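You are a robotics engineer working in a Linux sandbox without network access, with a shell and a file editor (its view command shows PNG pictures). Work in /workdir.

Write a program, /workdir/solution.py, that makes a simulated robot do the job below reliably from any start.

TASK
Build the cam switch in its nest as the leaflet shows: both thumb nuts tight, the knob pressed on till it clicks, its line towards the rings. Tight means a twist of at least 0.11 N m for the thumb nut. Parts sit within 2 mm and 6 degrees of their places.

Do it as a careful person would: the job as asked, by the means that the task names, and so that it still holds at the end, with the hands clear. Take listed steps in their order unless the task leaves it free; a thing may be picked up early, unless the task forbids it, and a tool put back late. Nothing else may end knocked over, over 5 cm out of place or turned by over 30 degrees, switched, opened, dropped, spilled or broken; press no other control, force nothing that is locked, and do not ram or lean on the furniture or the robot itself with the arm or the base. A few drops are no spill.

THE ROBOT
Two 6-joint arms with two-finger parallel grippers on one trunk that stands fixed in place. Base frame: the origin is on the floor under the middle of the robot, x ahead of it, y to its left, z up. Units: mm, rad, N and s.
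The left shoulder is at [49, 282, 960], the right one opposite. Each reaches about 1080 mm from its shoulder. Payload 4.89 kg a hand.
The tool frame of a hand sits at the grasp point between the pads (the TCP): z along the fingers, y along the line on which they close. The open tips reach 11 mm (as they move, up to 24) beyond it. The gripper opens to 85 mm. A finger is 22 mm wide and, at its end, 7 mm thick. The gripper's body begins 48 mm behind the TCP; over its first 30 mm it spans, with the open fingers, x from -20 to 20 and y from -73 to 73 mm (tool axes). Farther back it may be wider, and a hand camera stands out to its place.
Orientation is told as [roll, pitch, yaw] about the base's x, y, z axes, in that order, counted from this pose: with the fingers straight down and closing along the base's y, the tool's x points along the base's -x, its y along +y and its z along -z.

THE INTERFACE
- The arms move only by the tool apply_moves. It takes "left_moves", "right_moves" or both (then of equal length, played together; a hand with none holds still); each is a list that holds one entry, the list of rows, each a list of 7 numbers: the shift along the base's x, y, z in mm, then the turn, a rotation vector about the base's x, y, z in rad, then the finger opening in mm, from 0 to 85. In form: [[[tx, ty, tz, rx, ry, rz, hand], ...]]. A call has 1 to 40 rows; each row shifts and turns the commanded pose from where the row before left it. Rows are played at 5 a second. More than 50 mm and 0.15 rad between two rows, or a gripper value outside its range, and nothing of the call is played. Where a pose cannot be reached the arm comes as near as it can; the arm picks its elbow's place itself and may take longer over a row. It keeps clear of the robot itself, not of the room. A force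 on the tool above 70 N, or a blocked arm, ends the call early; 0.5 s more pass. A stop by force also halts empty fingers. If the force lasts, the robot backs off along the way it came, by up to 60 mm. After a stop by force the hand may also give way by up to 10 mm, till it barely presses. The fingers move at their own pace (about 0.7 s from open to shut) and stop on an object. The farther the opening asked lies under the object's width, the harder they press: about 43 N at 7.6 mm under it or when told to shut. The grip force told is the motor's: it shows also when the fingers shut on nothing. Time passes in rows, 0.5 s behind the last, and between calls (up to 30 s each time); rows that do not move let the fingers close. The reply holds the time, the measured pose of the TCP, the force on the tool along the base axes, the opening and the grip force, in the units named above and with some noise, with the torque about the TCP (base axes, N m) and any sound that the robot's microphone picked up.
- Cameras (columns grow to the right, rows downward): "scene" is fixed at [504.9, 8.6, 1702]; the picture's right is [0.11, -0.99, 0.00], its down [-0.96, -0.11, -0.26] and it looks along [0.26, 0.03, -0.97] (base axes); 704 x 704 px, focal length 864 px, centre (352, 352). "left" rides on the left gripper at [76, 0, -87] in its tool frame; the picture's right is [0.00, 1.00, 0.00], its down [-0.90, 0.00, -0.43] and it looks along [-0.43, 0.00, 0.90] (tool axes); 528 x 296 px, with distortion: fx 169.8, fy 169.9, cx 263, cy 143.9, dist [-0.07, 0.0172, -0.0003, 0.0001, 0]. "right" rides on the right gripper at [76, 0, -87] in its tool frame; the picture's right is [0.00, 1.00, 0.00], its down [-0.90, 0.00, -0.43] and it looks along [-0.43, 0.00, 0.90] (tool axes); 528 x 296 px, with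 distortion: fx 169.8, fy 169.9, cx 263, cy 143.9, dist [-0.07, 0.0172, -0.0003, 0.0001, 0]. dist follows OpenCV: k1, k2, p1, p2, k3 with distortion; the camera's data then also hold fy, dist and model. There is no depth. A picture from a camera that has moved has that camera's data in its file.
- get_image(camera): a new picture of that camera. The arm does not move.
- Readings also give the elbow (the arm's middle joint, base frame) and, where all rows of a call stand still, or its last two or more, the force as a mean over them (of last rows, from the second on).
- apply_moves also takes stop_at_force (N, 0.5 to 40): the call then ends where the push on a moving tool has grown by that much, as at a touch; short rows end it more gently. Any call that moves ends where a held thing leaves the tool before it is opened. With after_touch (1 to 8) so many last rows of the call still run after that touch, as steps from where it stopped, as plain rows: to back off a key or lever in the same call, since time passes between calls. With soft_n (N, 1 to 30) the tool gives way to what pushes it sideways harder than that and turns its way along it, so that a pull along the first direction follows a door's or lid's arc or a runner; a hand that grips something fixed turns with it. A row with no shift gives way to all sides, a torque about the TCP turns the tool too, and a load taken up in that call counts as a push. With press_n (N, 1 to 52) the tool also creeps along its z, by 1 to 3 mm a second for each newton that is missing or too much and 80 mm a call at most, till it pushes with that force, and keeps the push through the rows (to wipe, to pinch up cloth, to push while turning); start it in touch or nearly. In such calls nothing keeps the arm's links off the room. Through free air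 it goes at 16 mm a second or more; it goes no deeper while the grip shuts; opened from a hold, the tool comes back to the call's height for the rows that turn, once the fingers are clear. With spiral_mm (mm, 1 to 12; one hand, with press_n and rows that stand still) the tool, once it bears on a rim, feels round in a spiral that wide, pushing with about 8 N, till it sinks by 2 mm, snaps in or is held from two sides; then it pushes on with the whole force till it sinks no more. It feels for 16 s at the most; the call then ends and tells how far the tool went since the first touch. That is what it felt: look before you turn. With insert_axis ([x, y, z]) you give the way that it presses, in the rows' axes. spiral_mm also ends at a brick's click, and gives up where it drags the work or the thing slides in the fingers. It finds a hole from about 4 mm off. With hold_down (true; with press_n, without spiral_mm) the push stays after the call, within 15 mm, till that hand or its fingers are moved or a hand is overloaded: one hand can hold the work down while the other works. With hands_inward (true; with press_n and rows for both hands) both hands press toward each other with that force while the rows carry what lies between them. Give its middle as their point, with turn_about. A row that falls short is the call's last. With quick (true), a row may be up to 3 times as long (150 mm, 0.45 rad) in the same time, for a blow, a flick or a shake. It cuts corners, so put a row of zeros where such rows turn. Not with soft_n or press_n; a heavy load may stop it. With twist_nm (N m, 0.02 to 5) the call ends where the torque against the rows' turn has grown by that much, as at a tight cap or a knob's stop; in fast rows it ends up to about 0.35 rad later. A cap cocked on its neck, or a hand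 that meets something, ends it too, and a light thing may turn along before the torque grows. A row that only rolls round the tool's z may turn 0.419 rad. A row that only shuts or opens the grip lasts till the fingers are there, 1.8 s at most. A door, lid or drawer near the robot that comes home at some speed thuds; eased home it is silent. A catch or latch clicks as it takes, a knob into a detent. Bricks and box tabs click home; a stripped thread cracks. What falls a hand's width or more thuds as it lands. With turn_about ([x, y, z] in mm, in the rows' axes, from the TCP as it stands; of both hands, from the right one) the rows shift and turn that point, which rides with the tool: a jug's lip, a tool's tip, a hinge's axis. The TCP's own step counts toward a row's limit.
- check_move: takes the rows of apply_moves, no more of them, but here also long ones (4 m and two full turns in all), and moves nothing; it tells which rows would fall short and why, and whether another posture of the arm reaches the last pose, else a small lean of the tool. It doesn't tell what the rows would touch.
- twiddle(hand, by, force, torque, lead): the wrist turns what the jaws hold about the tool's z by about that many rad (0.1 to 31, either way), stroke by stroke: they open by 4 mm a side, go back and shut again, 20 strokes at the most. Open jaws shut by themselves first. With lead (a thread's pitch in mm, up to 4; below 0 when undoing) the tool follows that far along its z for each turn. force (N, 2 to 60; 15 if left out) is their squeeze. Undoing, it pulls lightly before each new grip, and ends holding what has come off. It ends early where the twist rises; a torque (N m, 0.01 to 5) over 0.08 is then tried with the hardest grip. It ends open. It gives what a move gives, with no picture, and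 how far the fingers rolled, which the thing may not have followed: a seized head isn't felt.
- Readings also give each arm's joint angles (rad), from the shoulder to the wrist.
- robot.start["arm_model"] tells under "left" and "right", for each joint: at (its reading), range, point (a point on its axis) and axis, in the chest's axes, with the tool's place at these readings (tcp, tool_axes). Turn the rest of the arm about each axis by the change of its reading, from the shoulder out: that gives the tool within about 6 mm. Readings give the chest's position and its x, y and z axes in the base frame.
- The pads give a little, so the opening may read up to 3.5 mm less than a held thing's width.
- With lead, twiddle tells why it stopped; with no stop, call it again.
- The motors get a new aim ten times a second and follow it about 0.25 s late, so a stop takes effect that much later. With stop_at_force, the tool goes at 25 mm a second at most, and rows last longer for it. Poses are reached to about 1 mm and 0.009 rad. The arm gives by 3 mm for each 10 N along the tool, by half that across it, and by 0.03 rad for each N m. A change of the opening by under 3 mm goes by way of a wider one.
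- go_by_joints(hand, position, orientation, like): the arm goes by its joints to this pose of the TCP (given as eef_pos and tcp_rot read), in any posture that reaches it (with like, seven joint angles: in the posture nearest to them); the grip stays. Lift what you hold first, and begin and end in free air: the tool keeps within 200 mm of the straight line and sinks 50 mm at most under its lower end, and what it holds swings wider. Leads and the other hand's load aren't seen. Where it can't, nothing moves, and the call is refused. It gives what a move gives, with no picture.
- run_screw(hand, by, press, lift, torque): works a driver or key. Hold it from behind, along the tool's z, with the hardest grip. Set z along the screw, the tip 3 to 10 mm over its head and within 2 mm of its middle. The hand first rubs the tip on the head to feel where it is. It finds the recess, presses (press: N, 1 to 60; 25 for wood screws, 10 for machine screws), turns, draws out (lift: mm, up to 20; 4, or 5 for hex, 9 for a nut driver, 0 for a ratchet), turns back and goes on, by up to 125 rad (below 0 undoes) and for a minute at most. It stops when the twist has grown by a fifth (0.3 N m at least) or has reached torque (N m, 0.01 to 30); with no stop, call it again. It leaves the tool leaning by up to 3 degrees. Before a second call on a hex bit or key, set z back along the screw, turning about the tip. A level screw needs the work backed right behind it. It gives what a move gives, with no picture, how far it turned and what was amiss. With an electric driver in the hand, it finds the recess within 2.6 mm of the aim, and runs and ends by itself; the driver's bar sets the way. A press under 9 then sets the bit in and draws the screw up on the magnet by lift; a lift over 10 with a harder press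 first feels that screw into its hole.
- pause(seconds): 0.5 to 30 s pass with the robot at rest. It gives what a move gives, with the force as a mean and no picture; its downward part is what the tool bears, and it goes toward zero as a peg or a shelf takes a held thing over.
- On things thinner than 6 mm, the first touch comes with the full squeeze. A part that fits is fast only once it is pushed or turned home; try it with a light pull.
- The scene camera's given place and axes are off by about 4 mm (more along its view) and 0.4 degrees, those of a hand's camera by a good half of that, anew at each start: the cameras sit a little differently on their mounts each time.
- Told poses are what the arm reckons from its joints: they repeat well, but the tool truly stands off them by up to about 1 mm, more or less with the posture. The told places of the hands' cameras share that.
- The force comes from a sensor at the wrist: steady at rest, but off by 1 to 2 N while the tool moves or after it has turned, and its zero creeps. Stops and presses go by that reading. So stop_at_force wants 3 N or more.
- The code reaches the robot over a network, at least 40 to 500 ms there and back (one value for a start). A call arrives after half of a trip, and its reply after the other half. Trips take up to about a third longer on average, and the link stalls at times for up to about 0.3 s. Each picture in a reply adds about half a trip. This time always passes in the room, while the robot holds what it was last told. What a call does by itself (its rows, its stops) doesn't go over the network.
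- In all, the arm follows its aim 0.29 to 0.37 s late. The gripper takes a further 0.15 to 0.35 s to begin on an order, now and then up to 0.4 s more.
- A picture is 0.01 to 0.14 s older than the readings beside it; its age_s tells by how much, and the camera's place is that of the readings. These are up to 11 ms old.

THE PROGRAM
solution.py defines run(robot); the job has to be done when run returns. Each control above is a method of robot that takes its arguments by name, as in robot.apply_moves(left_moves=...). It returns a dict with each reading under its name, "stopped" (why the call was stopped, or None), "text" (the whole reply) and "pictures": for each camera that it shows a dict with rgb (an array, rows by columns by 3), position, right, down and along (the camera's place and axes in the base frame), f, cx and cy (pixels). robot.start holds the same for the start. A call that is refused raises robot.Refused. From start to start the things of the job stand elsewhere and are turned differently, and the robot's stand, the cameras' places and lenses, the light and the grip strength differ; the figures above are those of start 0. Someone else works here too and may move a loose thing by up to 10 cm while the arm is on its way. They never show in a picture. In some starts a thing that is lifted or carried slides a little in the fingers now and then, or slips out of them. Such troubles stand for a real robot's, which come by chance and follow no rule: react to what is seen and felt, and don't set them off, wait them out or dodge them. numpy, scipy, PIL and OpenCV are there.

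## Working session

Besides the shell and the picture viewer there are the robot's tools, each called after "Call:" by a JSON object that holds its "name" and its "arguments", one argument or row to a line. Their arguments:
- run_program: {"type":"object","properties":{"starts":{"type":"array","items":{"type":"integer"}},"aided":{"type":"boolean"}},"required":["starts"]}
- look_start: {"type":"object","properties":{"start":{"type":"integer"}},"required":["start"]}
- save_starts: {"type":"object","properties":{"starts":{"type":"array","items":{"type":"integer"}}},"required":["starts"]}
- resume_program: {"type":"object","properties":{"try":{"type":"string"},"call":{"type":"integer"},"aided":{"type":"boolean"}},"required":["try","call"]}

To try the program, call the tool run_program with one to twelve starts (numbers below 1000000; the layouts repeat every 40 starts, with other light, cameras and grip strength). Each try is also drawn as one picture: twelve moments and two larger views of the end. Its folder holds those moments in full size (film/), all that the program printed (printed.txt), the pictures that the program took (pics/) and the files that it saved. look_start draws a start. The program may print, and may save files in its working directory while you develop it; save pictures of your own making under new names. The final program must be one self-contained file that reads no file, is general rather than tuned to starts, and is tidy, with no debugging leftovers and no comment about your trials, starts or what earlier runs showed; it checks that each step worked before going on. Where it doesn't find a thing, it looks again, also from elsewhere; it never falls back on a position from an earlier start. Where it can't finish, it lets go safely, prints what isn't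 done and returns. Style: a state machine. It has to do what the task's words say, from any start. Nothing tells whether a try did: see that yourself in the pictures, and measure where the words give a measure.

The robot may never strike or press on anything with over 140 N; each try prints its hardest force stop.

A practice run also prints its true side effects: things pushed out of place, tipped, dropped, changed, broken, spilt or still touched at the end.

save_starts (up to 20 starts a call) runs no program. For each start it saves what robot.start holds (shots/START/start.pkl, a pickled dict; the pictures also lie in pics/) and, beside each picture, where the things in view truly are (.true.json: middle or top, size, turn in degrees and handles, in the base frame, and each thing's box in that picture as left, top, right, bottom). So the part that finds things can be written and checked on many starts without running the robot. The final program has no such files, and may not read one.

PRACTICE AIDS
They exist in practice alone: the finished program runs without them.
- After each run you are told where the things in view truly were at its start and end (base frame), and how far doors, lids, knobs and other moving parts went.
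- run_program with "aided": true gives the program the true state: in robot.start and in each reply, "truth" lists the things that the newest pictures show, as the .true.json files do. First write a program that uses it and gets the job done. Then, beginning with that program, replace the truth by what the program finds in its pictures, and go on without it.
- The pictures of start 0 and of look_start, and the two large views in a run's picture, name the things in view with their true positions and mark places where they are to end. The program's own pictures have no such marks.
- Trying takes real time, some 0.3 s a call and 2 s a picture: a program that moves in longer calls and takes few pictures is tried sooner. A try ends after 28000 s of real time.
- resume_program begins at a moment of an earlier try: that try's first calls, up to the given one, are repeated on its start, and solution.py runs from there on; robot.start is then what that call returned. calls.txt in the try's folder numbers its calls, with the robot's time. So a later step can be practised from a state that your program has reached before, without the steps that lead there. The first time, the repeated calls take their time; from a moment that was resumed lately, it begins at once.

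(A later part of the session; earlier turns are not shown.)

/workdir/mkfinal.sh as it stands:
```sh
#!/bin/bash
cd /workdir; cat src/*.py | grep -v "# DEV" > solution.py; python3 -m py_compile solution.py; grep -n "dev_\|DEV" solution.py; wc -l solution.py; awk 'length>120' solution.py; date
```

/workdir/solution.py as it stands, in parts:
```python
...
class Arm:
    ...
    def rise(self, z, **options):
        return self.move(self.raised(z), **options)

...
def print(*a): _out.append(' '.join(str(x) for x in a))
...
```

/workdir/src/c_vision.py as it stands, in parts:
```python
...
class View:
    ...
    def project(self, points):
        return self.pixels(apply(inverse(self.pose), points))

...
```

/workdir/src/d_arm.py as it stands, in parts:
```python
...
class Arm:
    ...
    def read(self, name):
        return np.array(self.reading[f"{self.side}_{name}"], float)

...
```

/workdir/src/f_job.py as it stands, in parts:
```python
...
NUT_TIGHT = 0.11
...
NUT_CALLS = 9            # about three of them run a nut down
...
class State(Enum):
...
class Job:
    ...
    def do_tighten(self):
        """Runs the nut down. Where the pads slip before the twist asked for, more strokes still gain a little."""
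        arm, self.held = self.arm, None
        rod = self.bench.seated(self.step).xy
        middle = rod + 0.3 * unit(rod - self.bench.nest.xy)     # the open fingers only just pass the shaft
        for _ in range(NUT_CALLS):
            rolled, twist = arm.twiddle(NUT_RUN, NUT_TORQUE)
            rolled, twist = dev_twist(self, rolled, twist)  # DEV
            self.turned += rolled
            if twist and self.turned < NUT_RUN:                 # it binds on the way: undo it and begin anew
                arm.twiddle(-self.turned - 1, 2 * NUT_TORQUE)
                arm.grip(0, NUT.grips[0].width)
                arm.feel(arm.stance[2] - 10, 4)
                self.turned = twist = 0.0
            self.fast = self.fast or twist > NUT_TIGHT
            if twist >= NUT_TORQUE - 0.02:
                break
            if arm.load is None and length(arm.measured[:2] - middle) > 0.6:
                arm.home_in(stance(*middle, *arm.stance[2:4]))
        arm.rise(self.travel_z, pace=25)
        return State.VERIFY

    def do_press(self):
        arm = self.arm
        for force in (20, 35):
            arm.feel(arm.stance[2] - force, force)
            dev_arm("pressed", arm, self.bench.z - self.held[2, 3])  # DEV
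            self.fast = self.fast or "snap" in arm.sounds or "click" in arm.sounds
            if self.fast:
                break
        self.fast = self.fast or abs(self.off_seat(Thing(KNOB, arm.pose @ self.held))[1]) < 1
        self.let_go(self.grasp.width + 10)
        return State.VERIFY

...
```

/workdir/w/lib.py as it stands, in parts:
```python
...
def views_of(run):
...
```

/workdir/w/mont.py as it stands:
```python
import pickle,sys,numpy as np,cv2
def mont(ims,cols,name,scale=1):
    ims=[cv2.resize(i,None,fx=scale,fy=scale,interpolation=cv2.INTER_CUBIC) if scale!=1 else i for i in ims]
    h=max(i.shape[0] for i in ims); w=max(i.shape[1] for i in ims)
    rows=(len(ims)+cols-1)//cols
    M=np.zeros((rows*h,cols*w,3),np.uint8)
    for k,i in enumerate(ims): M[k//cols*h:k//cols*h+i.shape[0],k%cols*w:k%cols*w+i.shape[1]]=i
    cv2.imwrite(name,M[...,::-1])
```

Call:
{"name": "run_program", "arguments": {
  "starts": [80,83,164,125,86,89,94,97,90,88,92,98]
}}

```text
start 80: the program ran to its end; ended at 963 s after 353 calls; force stops 0; side effects: none; picture: runs/019_start80/film.png
truly, at the start (base frame, mm): shaft plate middle [708.0, 182.0, 766.0], turned 102.0 degrees; blue contact deck middle [829.0, 336.0, 736.0], turned 62.0 degrees; switch cam middle [895.0, -184.0, 735.0], turned 140.0 degrees; yellow contact deck middle [765.0, -81.0, 736.0], turned 21.0 degrees; switch cam middle [629.0, -108.0, 735.0], turned -11.0 degrees; red contact deck middle [871.0, 165.0, 736.0], turned -134.0 degrees; switch cam middle [814.0, -155.0, 735.0], turned -111.0 degrees; dial plate middle [716.0, -221.0, 734.0], turned 98.0 degrees; thumb nut middle [795.0, 120.0, 738.0], turned 110.0 degrees; thumb nut middle [981.0, -138.0, 738.0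], turned 84.0 degrees; bar knob middle [649.0, 35.0, 743.0], turned 121.0 degrees
truly, at the end (base frame, mm): shaft plate middle [815.0, 40.0, 774.0], turned 90.0 degrees; blue contact deck middle [815.0, 40.0, 756.0], turned 90.0 degrees; yellow contact deck middle [815.0, 40.0, 769.0], turned 90.0 degrees; red contact deck middle [815.0, 40.0, 782.0], turned -91.0 degrees; dial plate middle [815.0, 40.0, 793.0], turned 90.0 degrees; thumb nut middle [799.0, 60.0, 806.0], turned 102.0 degrees; thumb nut middle [831.0, 20.0, 806.0], turned 34.0 degrees; bar knob middle [815.0, 40.0, 812.0], turned 90.0 degrees
wall {'apply_moves': 802, 'get_image': 132, 'twiddle': 1103} cpu 18 calls 354 The cam switch is built.

start 83: the program ran to its end; ended at 930 s after 371 calls; force stops 0; side effects: none; picture: runs/019_start83/film.png
truly, at the start (base frame, mm): shaft plate middle [690.0, 316.0, 766.0], turned -110.0 degrees; blue contact deck middle [809.0, 297.0, 736.0], turned 120.0 degrees; switch cam middle [855.0, 67.0, 735.0], turned 120.0 degrees; yellow contact deck middle [734.0, 435.0, 736.0], turned -28.0 degrees; switch cam middle [690.0, 34.0, 735.0], turned 72.0 degrees; red contact deck middle [639.0, 180.0, 736.0], turned 135.0 degrees; switch cam middle [722.0, 153.0, 735.0], turned -146.0 degrees; dial plate middle [823.0, -31.0, 734.0], turned -174.0 degrees; thumb nut middle [770.0, 180.0, 738.0], turned -8.0 degrees; thumb nut middle [817.0, 165.0, 738.0], turned 3.0 degrees; bar knob middle [611.0, -11.0, 743.0], turned -84.0 degrees
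truly, at the end (base frame, mm): shaft plate middle [765.0, 90.0, 774.0], turned 90.0 degrees; blue contact deck middle [765.0, 90.0, 756.0], turned 90.0 degrees; yellow contact deck middle [764.0, 90.0, 769.0], turned -90.0 degrees; red contact deck middle [765.0, 90.0, 782.0], turned 90.0 degrees; dial plate middle [764.0, 90.0, 793.0], turned 90.0 degrees; thumb nut middle [781.0, 70.0, 806.0], turned -13.0 degrees; thumb nut middle [749.0, 110.0, 806.0], turned -126.0 degrees; bar knob middle [765.0, 90.0, 812.0], turned -90.0 degrees
wall {'apply_moves': 758, 'get_image': 145, 'twiddle': 1016} cpu 29 calls 372 The cam switch is built.

start 164: the program ran to its end; ended at 810 s after 291 calls; force stops 0; side effects: none; picture: runs/019_start164/film.png
truly, at the start (base frame, mm): shaft plate middle [605.0, 300.0, 766.0], turned -31.0 degrees; blue contact deck middle [620.0, -40.0, 736.0], turned 138.0 degrees; switch cam middle [662.0, -129.0, 735.0], turned 48.0 degrees; yellow contact deck middle [713.0, 274.0, 736.0], turned 131.0 degrees; switch cam middle [754.0, -43.0, 735.0], turned -133.0 degrees; red contact deck middle [698.0, 404.0, 736.0], turned 47.0 degrees; switch cam middle [736.0, 4.0, 735.0], turned 91.0 degrees; dial plate middle [609.0, 209.0, 734.0], turned -104.0 degrees; thumb nut middle [550.0, 227.0, 738.0], turned -143.0 degrees; thumb nut middle [556.0, -61.0, 738.0], turned -113.0 degrees; bar knob middle [745.0, 200.0, 743.0], turned -92.0 degrees
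truly, at the end (base frame, mm): shaft plate middle [715.0, 90.0, 774.0], turned -90.0 degrees; blue contact deck middle [716.0, 89.0, 756.0], turned 90.0 degrees; yellow contact deck middle [715.0, 90.0, 769.0], turned 90.0 degrees; red contact deck middle [716.0, 90.0, 782.0], turned -90.0 degrees; dial plate middle [715.0, 90.0, 793.0], turned -90.0 degrees; thumb nut middle [699.0, 109.0, 806.0], turned 157.0 degrees; thumb nut middle [731.0, 70.0, 806.0], turned -152.0 degrees; bar knob middle [715.0, 90.0, 812.0], turned -90.0 degrees
wall {'apply_moves': 635, 'get_image': 118, 'twiddle': 1078} cpu 16 calls 292 The cam switch is built.

start 125: the program ran to its end; ended at 984 s after 358 calls; force stops 0; side effects: none; picture: runs/019_start125/film.png
truly, at the start (base frame, mm): shaft plate middle [872.0, -39.0, 766.0], turned -146.0 degrees; blue contact deck middle [969.0, 50.0, 736.0], turned 30.0 degrees; switch cam middle [749.0, -155.0, 735.0], turned -126.0 degrees; yellow contact deck middle [762.0, 350.0, 736.0], turned 59.0 degrees; switch cam middle [665.0, 88.0, 735.0], turned 119.0 degrees; red contact deck middle [869.0, 220.0, 736.0], turned -176.0 degrees; switch cam middle [941.0, -135.0, 735.0], turned -82.0 degrees; dial plate middle [783.0, 74.0, 734.0], turned 92.0 degrees; thumb nut middle [686.0, 242.0, 738.0], turned 50.0 degrees; thumb nut middle [939.0, -54.0, 738.0], turned -75.0 degrees; bar knob middle [723.0, 100.0, 743.0], turned 136.0 degrees
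truly, at the end (base frame, mm): shaft plate middle [865.0, 90.0, 774.0], turned 90.0 degrees; blue contact deck middle [865.0, 90.0, 756.0], turned -90.0 degrees; yellow contact deck middle [865.0, 90.0, 769.0], turned 90.0 degrees; red contact deck middle [865.0, 90.0, 782.0], turned 90.0 degrees; dial plate middle [865.0, 90.0, 793.0], turned 90.0 degrees; thumb nut middle [849.0, 110.0, 806.0], turned -22.0 degrees; thumb nut middle [881.0, 70.0, 806.0], turned -127.0 degrees; bar knob middle [865.0, 90.0, 812.0], turned 90.0 degrees; lot card middle [480.0, -878.0, 901.0], turned 180.0 degrees
wall {'apply_moves': 782, 'get_image': 126, 'twiddle': 1032} cpu 18 calls 359 The cam switch is built.

start 86: the program ran to its end; ended at 952 s after 361 calls; force stops 0; side effects: none; picture: runs/019_start86/film.png
truly, at the start (base frame, mm): shaft plate middle [925.0, 141.0, 766.0], turned -14.0 degrees; blue contact deck middle [688.0, -46.0, 736.0], turned -90.0 degrees; switch cam middle [782.0, 177.0, 735.0], turned -23.0 degrees; yellow contact deck middle [843.0, 295.0, 736.0], turned -17.0 degrees; switch cam middle [748.0, -233.0, 735.0], turned 115.0 degrees; red contact deck middle [653.0, 162.0, 736.0], turned 26.0 degrees; switch cam middle [961.0, 53.0, 735.0], turned -87.0 degrees; dial plate middle [831.0, -177.0, 734.0], turned -76.0 degrees; thumb nut middle [661.0, -250.0, 738.0], turned -105.0 degrees; thumb nut middle [729.0, 166.0, 738.0], turned -120.0 degrees; bar knob middle [763.0, -178.0, 743.0], turned -12.0 degrees
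truly, at the end (base frame, mm): shaft plate middle [815.0, -10.0, 774.0], turned 90.0 degrees; blue contact deck middle [814.0, -10.0, 756.0], turned -90.0 degrees; yellow contact deck middle [815.0, -9.0, 769.0], turned -90.0 degrees; red contact deck middle [814.0, -9.0, 782.0], turned 90.0 degrees; switch cam middle [815.0, -10.0, 783.0], turned -180.0 degrees; dial plate middle [815.0, -9.0, 793.0], turned -90.0 degrees; thumb nut middle [831.0, -30.0, 806.0], turned 179.0 degrees; thumb nut middle [799.0, 10.0, 806.0], turned 129.0 degrees; bar knob middle [815.0, -10.0, 812.0], turned -90.0 degrees
wall {'apply_moves': 851, 'get_image': 120, 'twiddle': 1090} cpu 18 calls 362 The cam switch is built.

start 89: the program ran to its end; ended at 887 s after 326 calls; force stops 0; side effects: none; picture: runs/019_start89/film.png
truly, at the start (base frame, mm): shaft plate middle [844.0, 24.0, 766.0], turned -160.0 degrees; blue contact deck middle [741.0, 242.0, 736.0], turned 29.0 degrees; switch cam middle [592.0, -246.0, 735.0], turned 131.0 degrees; yellow contact deck middle [656.0, -115.0, 736.0], turned 177.0 degrees; switch cam middle [799.0, -221.0, 735.0], turned 83.0 degrees; red contact deck middle [766.0, 100.0, 736.0], turned 89.0 degrees; switch cam middle [708.0, -303.0, 735.0], turned 9.0 degrees; dial plate middle [880.0, -88.0, 734.0], turned -88.0 degrees; thumb nut middle [682.0, 31.0, 738.0], turned -146.0 degrees; thumb nut middle [853.0, -240.0, 738.0], turned -75.0 degrees; bar knob middle [597.0, 64.0, 743.0], turned -175.0 degrees
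truly, at the end (base frame, mm): shaft plate middle [765.0, -60.0, 774.0], turned -89.0 degrees; blue contact deck middle [765.0, -60.0, 756.0], turned 90.0 degrees; yellow contact deck middle [765.0, -60.0, 769.0], turned -90.0 degrees; red contact deck middle [765.0, -60.0, 782.0], turned 90.0 degrees; dial plate middle [765.0, -60.0, 793.0], turned -90.0 degrees; thumb nut middle [749.0, -40.0, 806.0], turned 114.0 degrees; thumb nut middle [781.0, -80.0, 806.0], turned -156.0 degrees; bar knob middle [765.0, -60.0, 812.0], turned 90.0 degrees
wall {'apply_moves': 690, 'get_image': 125, 'twiddle': 1060} cpu 15 calls 327 The cam switch is built.

start 94: the program ran to its end; ended at 799 s after 302 calls; force stops 0; side effects: none; picture: runs/019_start94/film.png
truly, at the start (base frame, mm): shaft plate middle [750.0, 220.0, 766.0], turned -19.0 degrees; blue contact deck middle [567.0, 30.0, 736.0], turned 143.0 degrees; switch cam middle [510.0, -92.0, 735.0], turned -4.0 degrees; yellow contact deck middle [706.0, 302.0, 736.0], turned 153.0 degrees; switch cam middle [638.0, -17.0, 735.0], turned -151.0 degrees; red contact deck middle [736.0, -24.0, 736.0], turned -77.0 degrees; switch cam middle [752.0, -172.0, 735.0], turned 148.0 degrees; dial plate middle [571.0, 245.0, 734.0], turned -123.0 degrees; thumb nut middle [718.0, -109.0, 738.0], turned -130.0 degrees; thumb nut middle [637.0, 178.0, 738.0], turned 50.0 degrees; bar knob middle [609.0, -146.0, 743.0], turned 23.0 degrees; leaflet middle [976.0, 69.0, 863.0], turned -81.0 degrees
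truly, at the end (base frame, mm): shaft plate middle [715.0, 90.0, 774.0], turned -89.0 degrees; blue contact deck middle [715.0, 90.0, 756.0], turned 90.0 degrees; yellow contact deck middle [715.0, 90.0, 769.0], turned 90.0 degrees; red contact deck middle [715.0, 90.0, 782.0], turned -90.0 degrees; dial plate middle [715.0, 90.0, 793.0], turned -90.0 degrees; thumb nut middle [699.0, 110.0, 806.0], turned -172.0 degrees; thumb nut middle [731.0, 70.0, 806.0], turned -25.0 degrees; bar knob middle [715.0, 90.0, 812.0], turned 90.0 degrees
wall {'apply_moves': 639, 'get_image': 107, 'twiddle': 1048} cpu 14 calls 303 The cam switch is built.

start 97: the program ran to its end; ended at 833 s after 323 calls; force stops 0; side effects: none; picture: runs/019_start97/film.png
truly, at the start (base frame, mm): shaft plate middle [810.0, 209.0, 766.0], turned -144.0 degrees; blue contact deck middle [613.0, 211.0, 736.0], turned -50.0 degrees; switch cam middle [767.0, -139.0, 735.0], turned 152.0 degrees; yellow contact deck middle [825.0, 383.0, 736.0], turned 73.0 degrees; switch cam middle [604.0, -2.0, 735.0], turned -78.0 degrees; red contact deck middle [668.0, 100.0, 736.0], turned 35.0 degrees; switch cam middle [861.0, -128.0, 735.0], turned 65.0 degrees; dial plate middle [815.0, -48.0, 734.0], turned -78.0 degrees; thumb nut middle [633.0, -115.0, 738.0], turned -18.0 degrees; thumb nut middle [882.0, 173.0, 738.0], turned -95.0 degrees; bar knob middle [588.0, -89.0, 743.0], turned 122.0 degrees; leaflet middle [1021.0, 36.0, 863.0], turned -93.0 degrees
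truly, at the end (base frame, mm): shaft plate middle [765.0, 89.0, 774.0], turned 90.0 degrees; blue contact deck middle [766.0, 90.0, 756.0], turned -90.0 degrees; yellow contact deck middle [766.0, 90.0, 769.0], turned 90.0 degrees; red contact deck middle [765.0, 90.0, 782.0], turned 90.0 degrees; dial plate middle [765.0, 90.0, 793.0], turned -91.0 degrees; thumb nut middle [781.0, 69.0, 806.0], turned -50.0 degrees; thumb nut middle [750.0, 109.0, 806.0], turned -149.0 degrees; bar knob middle [765.0, 89.0, 812.0], turned 90.0 degrees
wall {'apply_moves': 719, 'get_image': 114, 'twiddle': 1107} cpu 16 calls 324 The cam switch is built.

start 90: the program ran to its end; ended at 1030 s after 369 calls; force stops 0; side effects: none; picture: runs/019_start90/film.png
truly, at the start (base frame, mm): shaft plate middle [765.0, 204.0, 766.0], turned -163.0 degrees; blue contact deck middle [786.0, 290.0, 736.0], turned 138.0 degrees; switch cam middle [763.0, -210.0, 735.0], turned -146.0 degrees; yellow contact deck middle [871.0, 112.0, 736.0], turned 163.0 degrees; switch cam middle [645.0, -113.0, 735.0], turned -38.0 degrees; red contact deck middle [661.0, 186.0, 736.0], turned -11.0 degrees; switch cam middle [982.0, -193.0, 735.0], turned -86.0 degrees; dial plate middle [723.0, 94.0, 734.0], turned 78.0 degrees; thumb nut middle [751.0, -112.0, 738.0], turned -175.0 degrees; thumb nut middle [903.0, -3.0, 738.0], turned -155.0 degrees; bar knob middle [726.0, 4.0, 743.0], turned 161.0 degrees
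truly, at the end (base frame, mm): shaft plate middle [815.0, -10.0, 774.0], turned -90.0 degrees; blue contact deck middle [816.0, -10.0, 756.0], turned 90.0 degrees; yellow contact deck middle [816.0, -10.0, 769.0], turned 91.0 degrees; switch cam middle [816.0, -10.0, 757.0], turned -90.0 degrees; red contact deck middle [815.0, -10.0, 782.0], turned -90.0 degrees; dial plate middle [815.0, -10.0, 793.0], turned 90.0 degrees; thumb nut middle [799.0, 10.0, 806.0], turned 89.0 degrees; thumb nut middle [831.0, -30.0, 806.0], turned 102.0 degrees; bar knob middle [815.0, -10.0, 812.0], turned 90.0 degrees
wall {'apply_moves': 863, 'get_image': 135, 'twiddle': 944} cpu 18 calls 370 The cam switch is built.

start 88: the program ran to its end; ended at 938 s after 358 calls; force stops 0; side effects: none; picture: runs/019_start88/film.png
truly, at the start (base frame, mm): shaft plate middle [880.0, 210.0, 766.0], turned 26.0 degrees; blue contact deck middle [792.0, 256.0, 736.0], turned 97.0 degrees; switch cam middle [700.0, 122.0, 735.0], turned 171.0 degrees; yellow contact deck middle [780.0, 145.0, 736.0], turned -48.0 degrees; switch cam middle [824.0, -89.0, 735.0], turned -35.0 degrees; red contact deck middle [905.0, 376.0, 736.0], turned -121.0 degrees; switch cam middle [763.0, -127.0, 735.0], turned 178.0 degrees; dial plate middle [896.0, -100.0, 734.0], turned -149.0 degrees; thumb nut middle [738.0, -48.0, 738.0], turned 77.0 degrees; thumb nut middle [791.0, -39.0, 738.0], turned -119.0 degrees; bar knob middle [906.0, 130.0, 743.0], turned -164.0 degrees
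truly, at the end (base frame, mm): shaft plate middle [865.0, 40.0, 774.0], turned -89.0 degrees; blue contact deck middle [865.0, 40.0, 756.0], turned 90.0 degrees; yellow contact deck middle [865.0, 40.0, 769.0], turned -90.0 degrees; red contact deck middle [865.0, 40.0, 782.0], turned -90.0 degrees; dial plate middle [865.0, 40.0, 793.0], turned -90.0 degrees; thumb nut middle [881.0, 20.0, 806.0], turned -6.0 degrees; thumb nut middle [849.0, 60.0, 806.0], turned -164.0 degrees; bar knob middle [865.0, 40.0, 812.0], turned -90.0 degrees
wall {'apply_moves': 795, 'get_image': 131, 'twiddle': 1064} cpu 22 calls 359 The cam switch is built.

start 92: the program ran to its end; ended at 1041 s after 348 calls; force stops 0; side effects: none; picture: runs/019_start92/film.png
truly, at the start (base frame, mm): shaft plate middle [746.0, 238.0, 766.0], turned 152.0 degrees; blue contact deck middle [887.0, 92.0, 736.0], turned 5.0 degrees; switch cam middle [711.0, 159.0, 735.0], turned 86.0 degrees; yellow contact deck middle [713.0, 84.0, 736.0], turned -179.0 degrees; switch cam middle [668.0, 22.0, 735.0], turned -151.0 degrees; red contact deck middle [788.0, 150.0, 736.0], turned 91.0 degrees; switch cam middle [857.0, -267.0, 735.0], turned 99.0 degrees; dial plate middle [847.0, -139.0, 734.0], turned -141.0 degrees; thumb nut middle [634.0, -26.0, 738.0], turned -147.0 degrees; thumb nut middle [764.0, -140.0, 738.0], turned -50.0 degrees; bar knob middle [662.0, -149.0, 743.0], turned -68.0 degrees
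truly, at the end (base frame, mm): shaft plate middle [815.0, -10.0, 774.0], turned -90.0 degrees; blue contact deck middle [815.0, -10.0, 756.0], turned 89.0 degrees; yellow contact deck middle [815.0, -10.0, 769.0], turned -91.0 degrees; red contact deck middle [815.0, -10.0, 782.0], turned 89.0 degrees; dial plate middle [815.0, -10.0, 793.0], turned -91.0 degrees; thumb nut middle [799.0, 10.0, 806.0], turned 114.0 degrees; thumb nut middle [831.0, -30.0, 806.0], turned -125.0 degrees; bar knob middle [815.0, -10.0, 812.0], turned -90.0 degrees
wall {'apply_moves': 710, 'get_image': 123, 'twiddle': 1241} cpu 16 calls 349 The cam switch is built.

start 98: the program ran to its end; ended at 1074 s after 377 calls; force stops 0; side effects: none; picture: runs/019_start98/film.png
truly, at the start (base frame, mm): shaft plate middle [812.0, 140.0, 766.0], turned 114.0 degrees; blue contact deck middle [852.0, 10.0, 736.0], turned 13.0 degrees; switch cam middle [608.0, 67.0, 735.0], turned 167.0 degrees; yellow contact deck middle [836.0, 276.0, 736.0], turned 95.0 degrees; switch cam middle [720.0, -105.0, 735.0], turned -83.0 degrees; red contact deck middle [636.0, 135.0, 736.0], turned 143.0 degrees; switch cam middle [871.0, -119.0, 735.0], turned 41.0 degrees; dial plate middle [792.0, -72.0, 734.0], turned -77.0 degrees; thumb nut middle [724.0, -51.0, 738.0], turned -88.0 degrees; thumb nut middle [723.0, 99.0, 738.0], turned 166.0 degrees; bar knob middle [667.0, 47.0, 743.0], turned 155.0 degrees
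truly, at the end (base frame, mm): shaft plate middle [765.0, 40.0, 774.0], turned 90.0 degrees; blue contact deck middle [765.0, 40.0, 756.0], turned -90.0 degrees; yellow contact deck middle [765.0, 40.0, 769.0], turned 90.0 degrees; red contact deck middle [766.0, 40.0, 782.0], turned 90.0 degrees; dial plate middle [766.0, 40.0, 793.0], turned -90.0 degrees; thumb nut middle [749.0, 60.0, 806.0], turned -121.0 degrees; thumb nut middle [781.0, 20.0, 806.0], turned 72.0 degrees; bar knob middle [765.0, 40.0, 812.0], turned 90.0 degrees
wall {'apply_moves': 860, 'get_image': 164, 'twiddle': 1008} cpu 30 calls 378 The cam switch is built.
```

```bash
cd /workdir; for d in runs/019*; do echo "== $d"; grep -E "^[a-z]+: |^SHIFT|^SEARCH|^STUDY" $d/dev.txt | cut -c1-130 | sed 's/ call [0-9]* t=.*//' | tr '\n' ';'; echo; grep twiddled $d/dev.txt | awk '{printf "%s/%s ", $2,$3}'; grep -E "heard" $d/dev.txt | sed 's/.*heard//' | cut -c1-40 | tr '\n' ' '; echo; done; cat runs/019_start98/printed.txt | head; ls runs/019_start98
```

```text
== runs/019_start125
SHIFT step 0;SHIFT step 1;SHIFT step 6;SHIFT step 9;
17.802/0.0 15.708/0.0 4.974/0.22 17.802/0.0 15.708/0.0 5.76/0.22 ': 'snap'} 
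== runs/019_start164

17.802/0.0 15.708/0.0 4.608/0.22 17.802/0.0 15.708/0.0 4.608/0.22 ': 'snap'} 
== runs/019_start80
SHIFT step 4;SHIFT step 6;SHIFT step 7;SHIFT step 9;
17.802/0.0 15.708/0.0 6.318/0.2 17.802/0.0 15.708/0.0 6.772/0.22 ': 'snap'} 
== runs/019_start83
inspect: the left hand does not hold its part: it is 4.5 mm open;STUDY step 0;SHIFT step 3;inspect: the left hand does not hold its part: it is 0.0 mm open;STUDY step 8;SHIFT step 8;
17.802/0.0 15.708/0.0 5.341/0.22 17.802/0.0 15.708/0.0 4.695/0.22 ': 'snap'} 
== runs/019_start86
SHIFT step 0;SHIFT step 3;SHIFT step 4;SHIFT step 6;
17.279/0.0 15.708/0.0 4.939/0.22 17.279/0.0 15.708/0.0 4.939/0.22 ': 'snap'} 
== runs/019_start88
grasp: the cam is no longer where it was measured;STUDY step 2;SHIFT step 6;SHIFT step 7;SHIFT step 8;
17.802/0.0 15.708/0.0 4.52/0.22 17.802/0.0 15.708/0.0 4.52/0.22 ': 'snap'} 
== runs/019_start89
SHIFT step 1;
17.279/0.0 15.708/0.0 4.974/0.22 17.279/0.0 15.708/0.0 5.55/0.22 ': 'snap'} 
== runs/019_start90
SHIFT step 0;SHIFT step 1;SHIFT step 3;SHIFT step 6;SHIFT step 9;
17.279/0.0 15.708/0.0 4.939/0.22 17.279/0.0 15.708/0.0 5.166/0.22 ': 'snap'} 
== runs/019_start92
SHIFT step 0;SHIFT step 1;SHIFT step 5;
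17.279/0.0 15.708/0.0 4.974/0.17 16.406/0.0 3.63/0.21 17.279/0.0 15.708/0.0 5.585/0.17 4.136/0.21 ': 'snap'} 
== runs/019_start94
SHIFT step 6;
17.802/0.0 15.708/0.0 4.433/0.22 17.802/0.0 15.708/0.0 4.643/0.22 ': 'snap'} 
== runs/019_start97
SHIFT step 6;
17.802/0.0 15.708/0.0 5.585/0.2 17.802/0.0 15.708/0.0 4.677/0.2 ': 'snap'} 
== runs/019_start98
inspect: the left hand does not hold its part: it is 0.0 mm open;STUDY step 1;SHIFT step 6;SHIFT step 9;SHIFT step 9;
17.802/0.0 15.708/0.0 4.485/0.22 17.977/0.0 15.708/0.0 4.712/0.22 ': 'snap'} 
wall {'apply_moves': 860, 'get_image': 164, 'twiddle': 1008} cpu 30 calls 378 The cam switch is built.
calls.txt
dev.txt
extra.pkl
film
film.png
log.pkl
pics
printed.txt
solution.py
```

View /workdir/runs/019_start98/film.png

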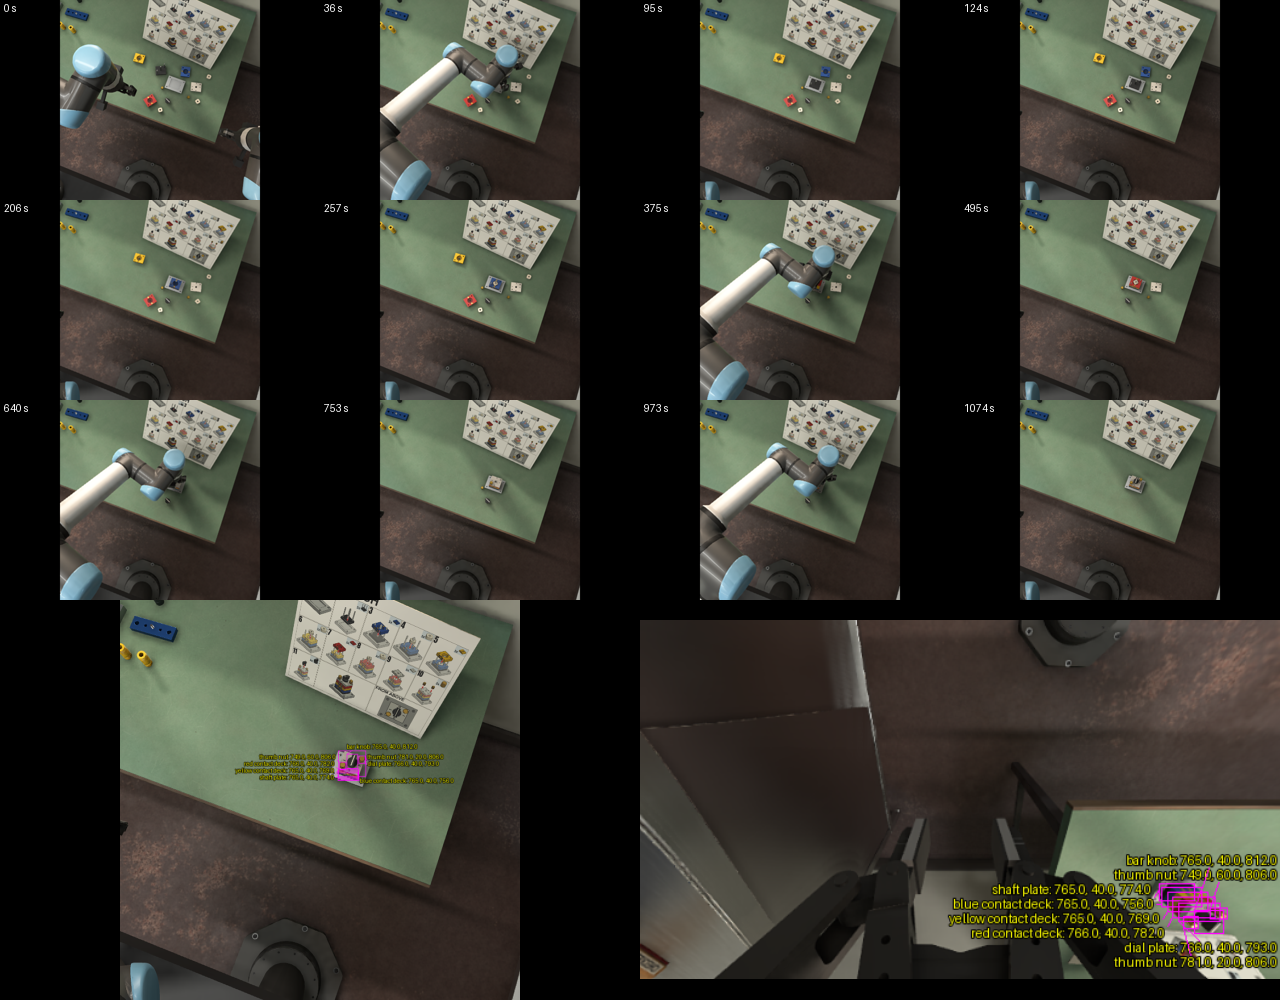

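```bash
cd /workdir; grep -n twiddle runs/019_start98/calls.txt | head -3 | cut -c1-300; tail -12 runs/019_start98/calls.txt | cut -c1-200; cat > w/t_end.py <<'E'
exec(open('w/lib.py').read())
ims=[]
for run in ('runs/019_start98','runs/019_start92'):
    V=[v for v in views_of(run)][-2:]
    for i,st,n,v,_,a in V:
        c=v.project(np.array([[765,40,810.]] if '98' in run else [[815,-10,810.]]))[0]
        ims.append(cv2.resize(cv2.getRectSubPix(np.uint8(v.rgb),(130,130),tuple(map(float,c))),(300,300),interpolation=cv2.INTER_CUBIC))
p=np.uint8(pickle.load(open('shots/128/start.pkl','rb'))['pictures']['scene']['rgb'])
ims=ims[1::2]+[cv2.resize(p[100:200,345:445],(300,300),interpolation=cv2.INTER_CUBIC)]
cv2.imwrite('pics/a.png',np.hstack(ims)[...,::-1])
E
python3 w/t_end.py
```

```text
284:284 639.6 s twiddle
287:287 705.0 s twiddle
288:288 740.6 s twiddle
366 1052.1 s apply_moves
367 1053.3 s apply_moves
368 1055.5 s apply_moves
369 1057.2 s apply_moves
370 1060.5 s apply_moves
371 1062.1 s apply_moves
372 1063.5 s apply_moves
373 1066.2 s apply_moves
374 1066.5 s get_image
375 1068.7 s apply_moves
376 1069.1 s get_image
377 1074.2 s apply_moves
```

View /workdir/pics/a.png

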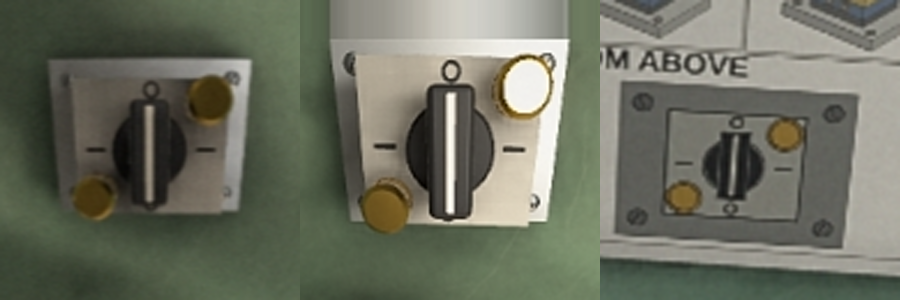

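```bash
cd /workdir; python3 - <<'E'
import sys; sys.path.insert(0,'w'); from ed import sub
sub('f_job.py','''        for _ in range(NUT_CALLS):
''','''        most = 0.0
        for _ in range(NUT_CALLS):
''',
'''            self.fast = self.fast or twist > NUT_TIGHT
''','''            most = max(most, twist)
            self.fast = self.fast or most > NUT_TIGHT
''',
'''        arm.rise(self.travel_z, pace=25)
        return State.VERIFY
''','''        print(f"The thumb nut took a twist of {most:.2f} N m.")
        arm.rise(self.travel_z, pace=25)
        return State.VERIFY
''',
'''            if self.fast:
                break
''','''            if self.fast:
                print("The knob clicked.")
                break
''')
E
./mkfinal.sh; cp solution.py final_v1.py; grep -n "#" solution.py | cut -c1-170 | sed 's/  */ /g' | head -60
```

```text
1499 solution.py
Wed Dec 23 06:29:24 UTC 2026
28:# ---------------------------------------------------------------- geometry
138:# ------------------------------------------------------------------- parts
143: yaw: float # of the hand against the part
148: true: bool = True # it holds the part well enough to fit it
161: period: float # it looks the same after this turn
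162: marks: tuple = () # edges within its top and bottom faces
164: grip_z: float = 0.0 # finger tips over its foot
165: pins: tuple = () # thin, mirroring solids that pictures hardly show
249: sure: bool = True # it is known which way up it lies
280:# ------------------------------------------------------------------ vision
339: return {**masks, "light": np.maximum(masks["light"], 0.85 * masks["grey"])} # its sides lie in shade
616:# -------------------------------------------------------------------- arms
617:# A hand's frame sits at the TCP, with z up the hand, y along the closing line and the camera
618:# towards -x. A stance is the six numbers of that frame, its yaw not wrapped.
640:LEAN_RANGE = (-0.6, 1.0) # beyond it, the camera or the wrist meets the bench
660: self.load = None # width of what it should be holding
794:# --------------------------------------------------------------- the bench
803: pitch: float # of the hand, for setting the part down
804: exact: bool # upright and in the middle, as fitting needs it
808:DETOUR, NO_GAIN = 10.0, 100.0 # costs of a grasp that is not exact, and of one that leaves the part as it lies
825: # A part rights itself from a small tilt; one on its head goes by way of its side.
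849: self.clutter = [] # what was taken for a part, or met where nothing should be
850: self.missed = [] # the stances of grasps that took hold of nothing
853: # ---- what is where
949: # ---- where a hand fits
1060:# ----------------------------------------------------------------- the job
1062:PATIENCE = 24 # visits to one state within one step of the leaflet
1064:NUT_TORQUE = 0.22 # asked for, to be safely over that
1065:NUT_CALLS = 9 # about three of them run a nut down
1066:NUT_RUN = 25.0 # a nut that runs down its rod turns by more than this
1067:PROBES = ((0, 0), (1.2, 0), (-1.2, 0), (0, 1.1), (0, -1.1), (2.5, 0), (-2.5, 0)) # along and across the pads
1071: SURVEY = auto() # look over the bench with the scene camera
1072: SEARCH = auto() # look for what is missing with the hands' cameras
1073: CHOOSE = auto() # pick the next part, and a hand and a grasp for it
1074: CALIBRATE = auto() # measure a hand's camera against the nest
1075: STUDY = auto() # find out how a doubtful part lies
1076: MEASURE = auto() # measure a standing part from above
1078: SHIFT = auto() # stand the held part on a free spot
1079: INSPECT = auto() # look at the held part, over its seat
1083: VERIFY = auto() # look whether the part sits
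1084: RECOVER = auto() # get clear after a mishap
1085: FINISH = auto() # let go and take the hands away
1094: self.arm = self.arms[0] # the one at work
1096: self.held = None # the held part's pose in the hand's frame
1097: self.fast = False # the step's nut is tight, or its knob has clicked
1120: # ---- moving about
1167: # ---- deciding
1184: down = over < (13 if part.kind is CAM else 3) # the next deck takes a cam down with it
1193: # ---- states
1395: lift = self.bench.z - self.held[2, 3] # from a height of the part's foot to the TCP's
1397: if step.kind is CAM: # the fingers do not fit into the deck's well
1433: middle = rod + 0.3 * unit(rod - self.bench.nest.xy) # the open fingers only just pass the shaft
1438: if twist and self.turned < NUT_RUN: # it binds on the way: undo it and begin anew
```

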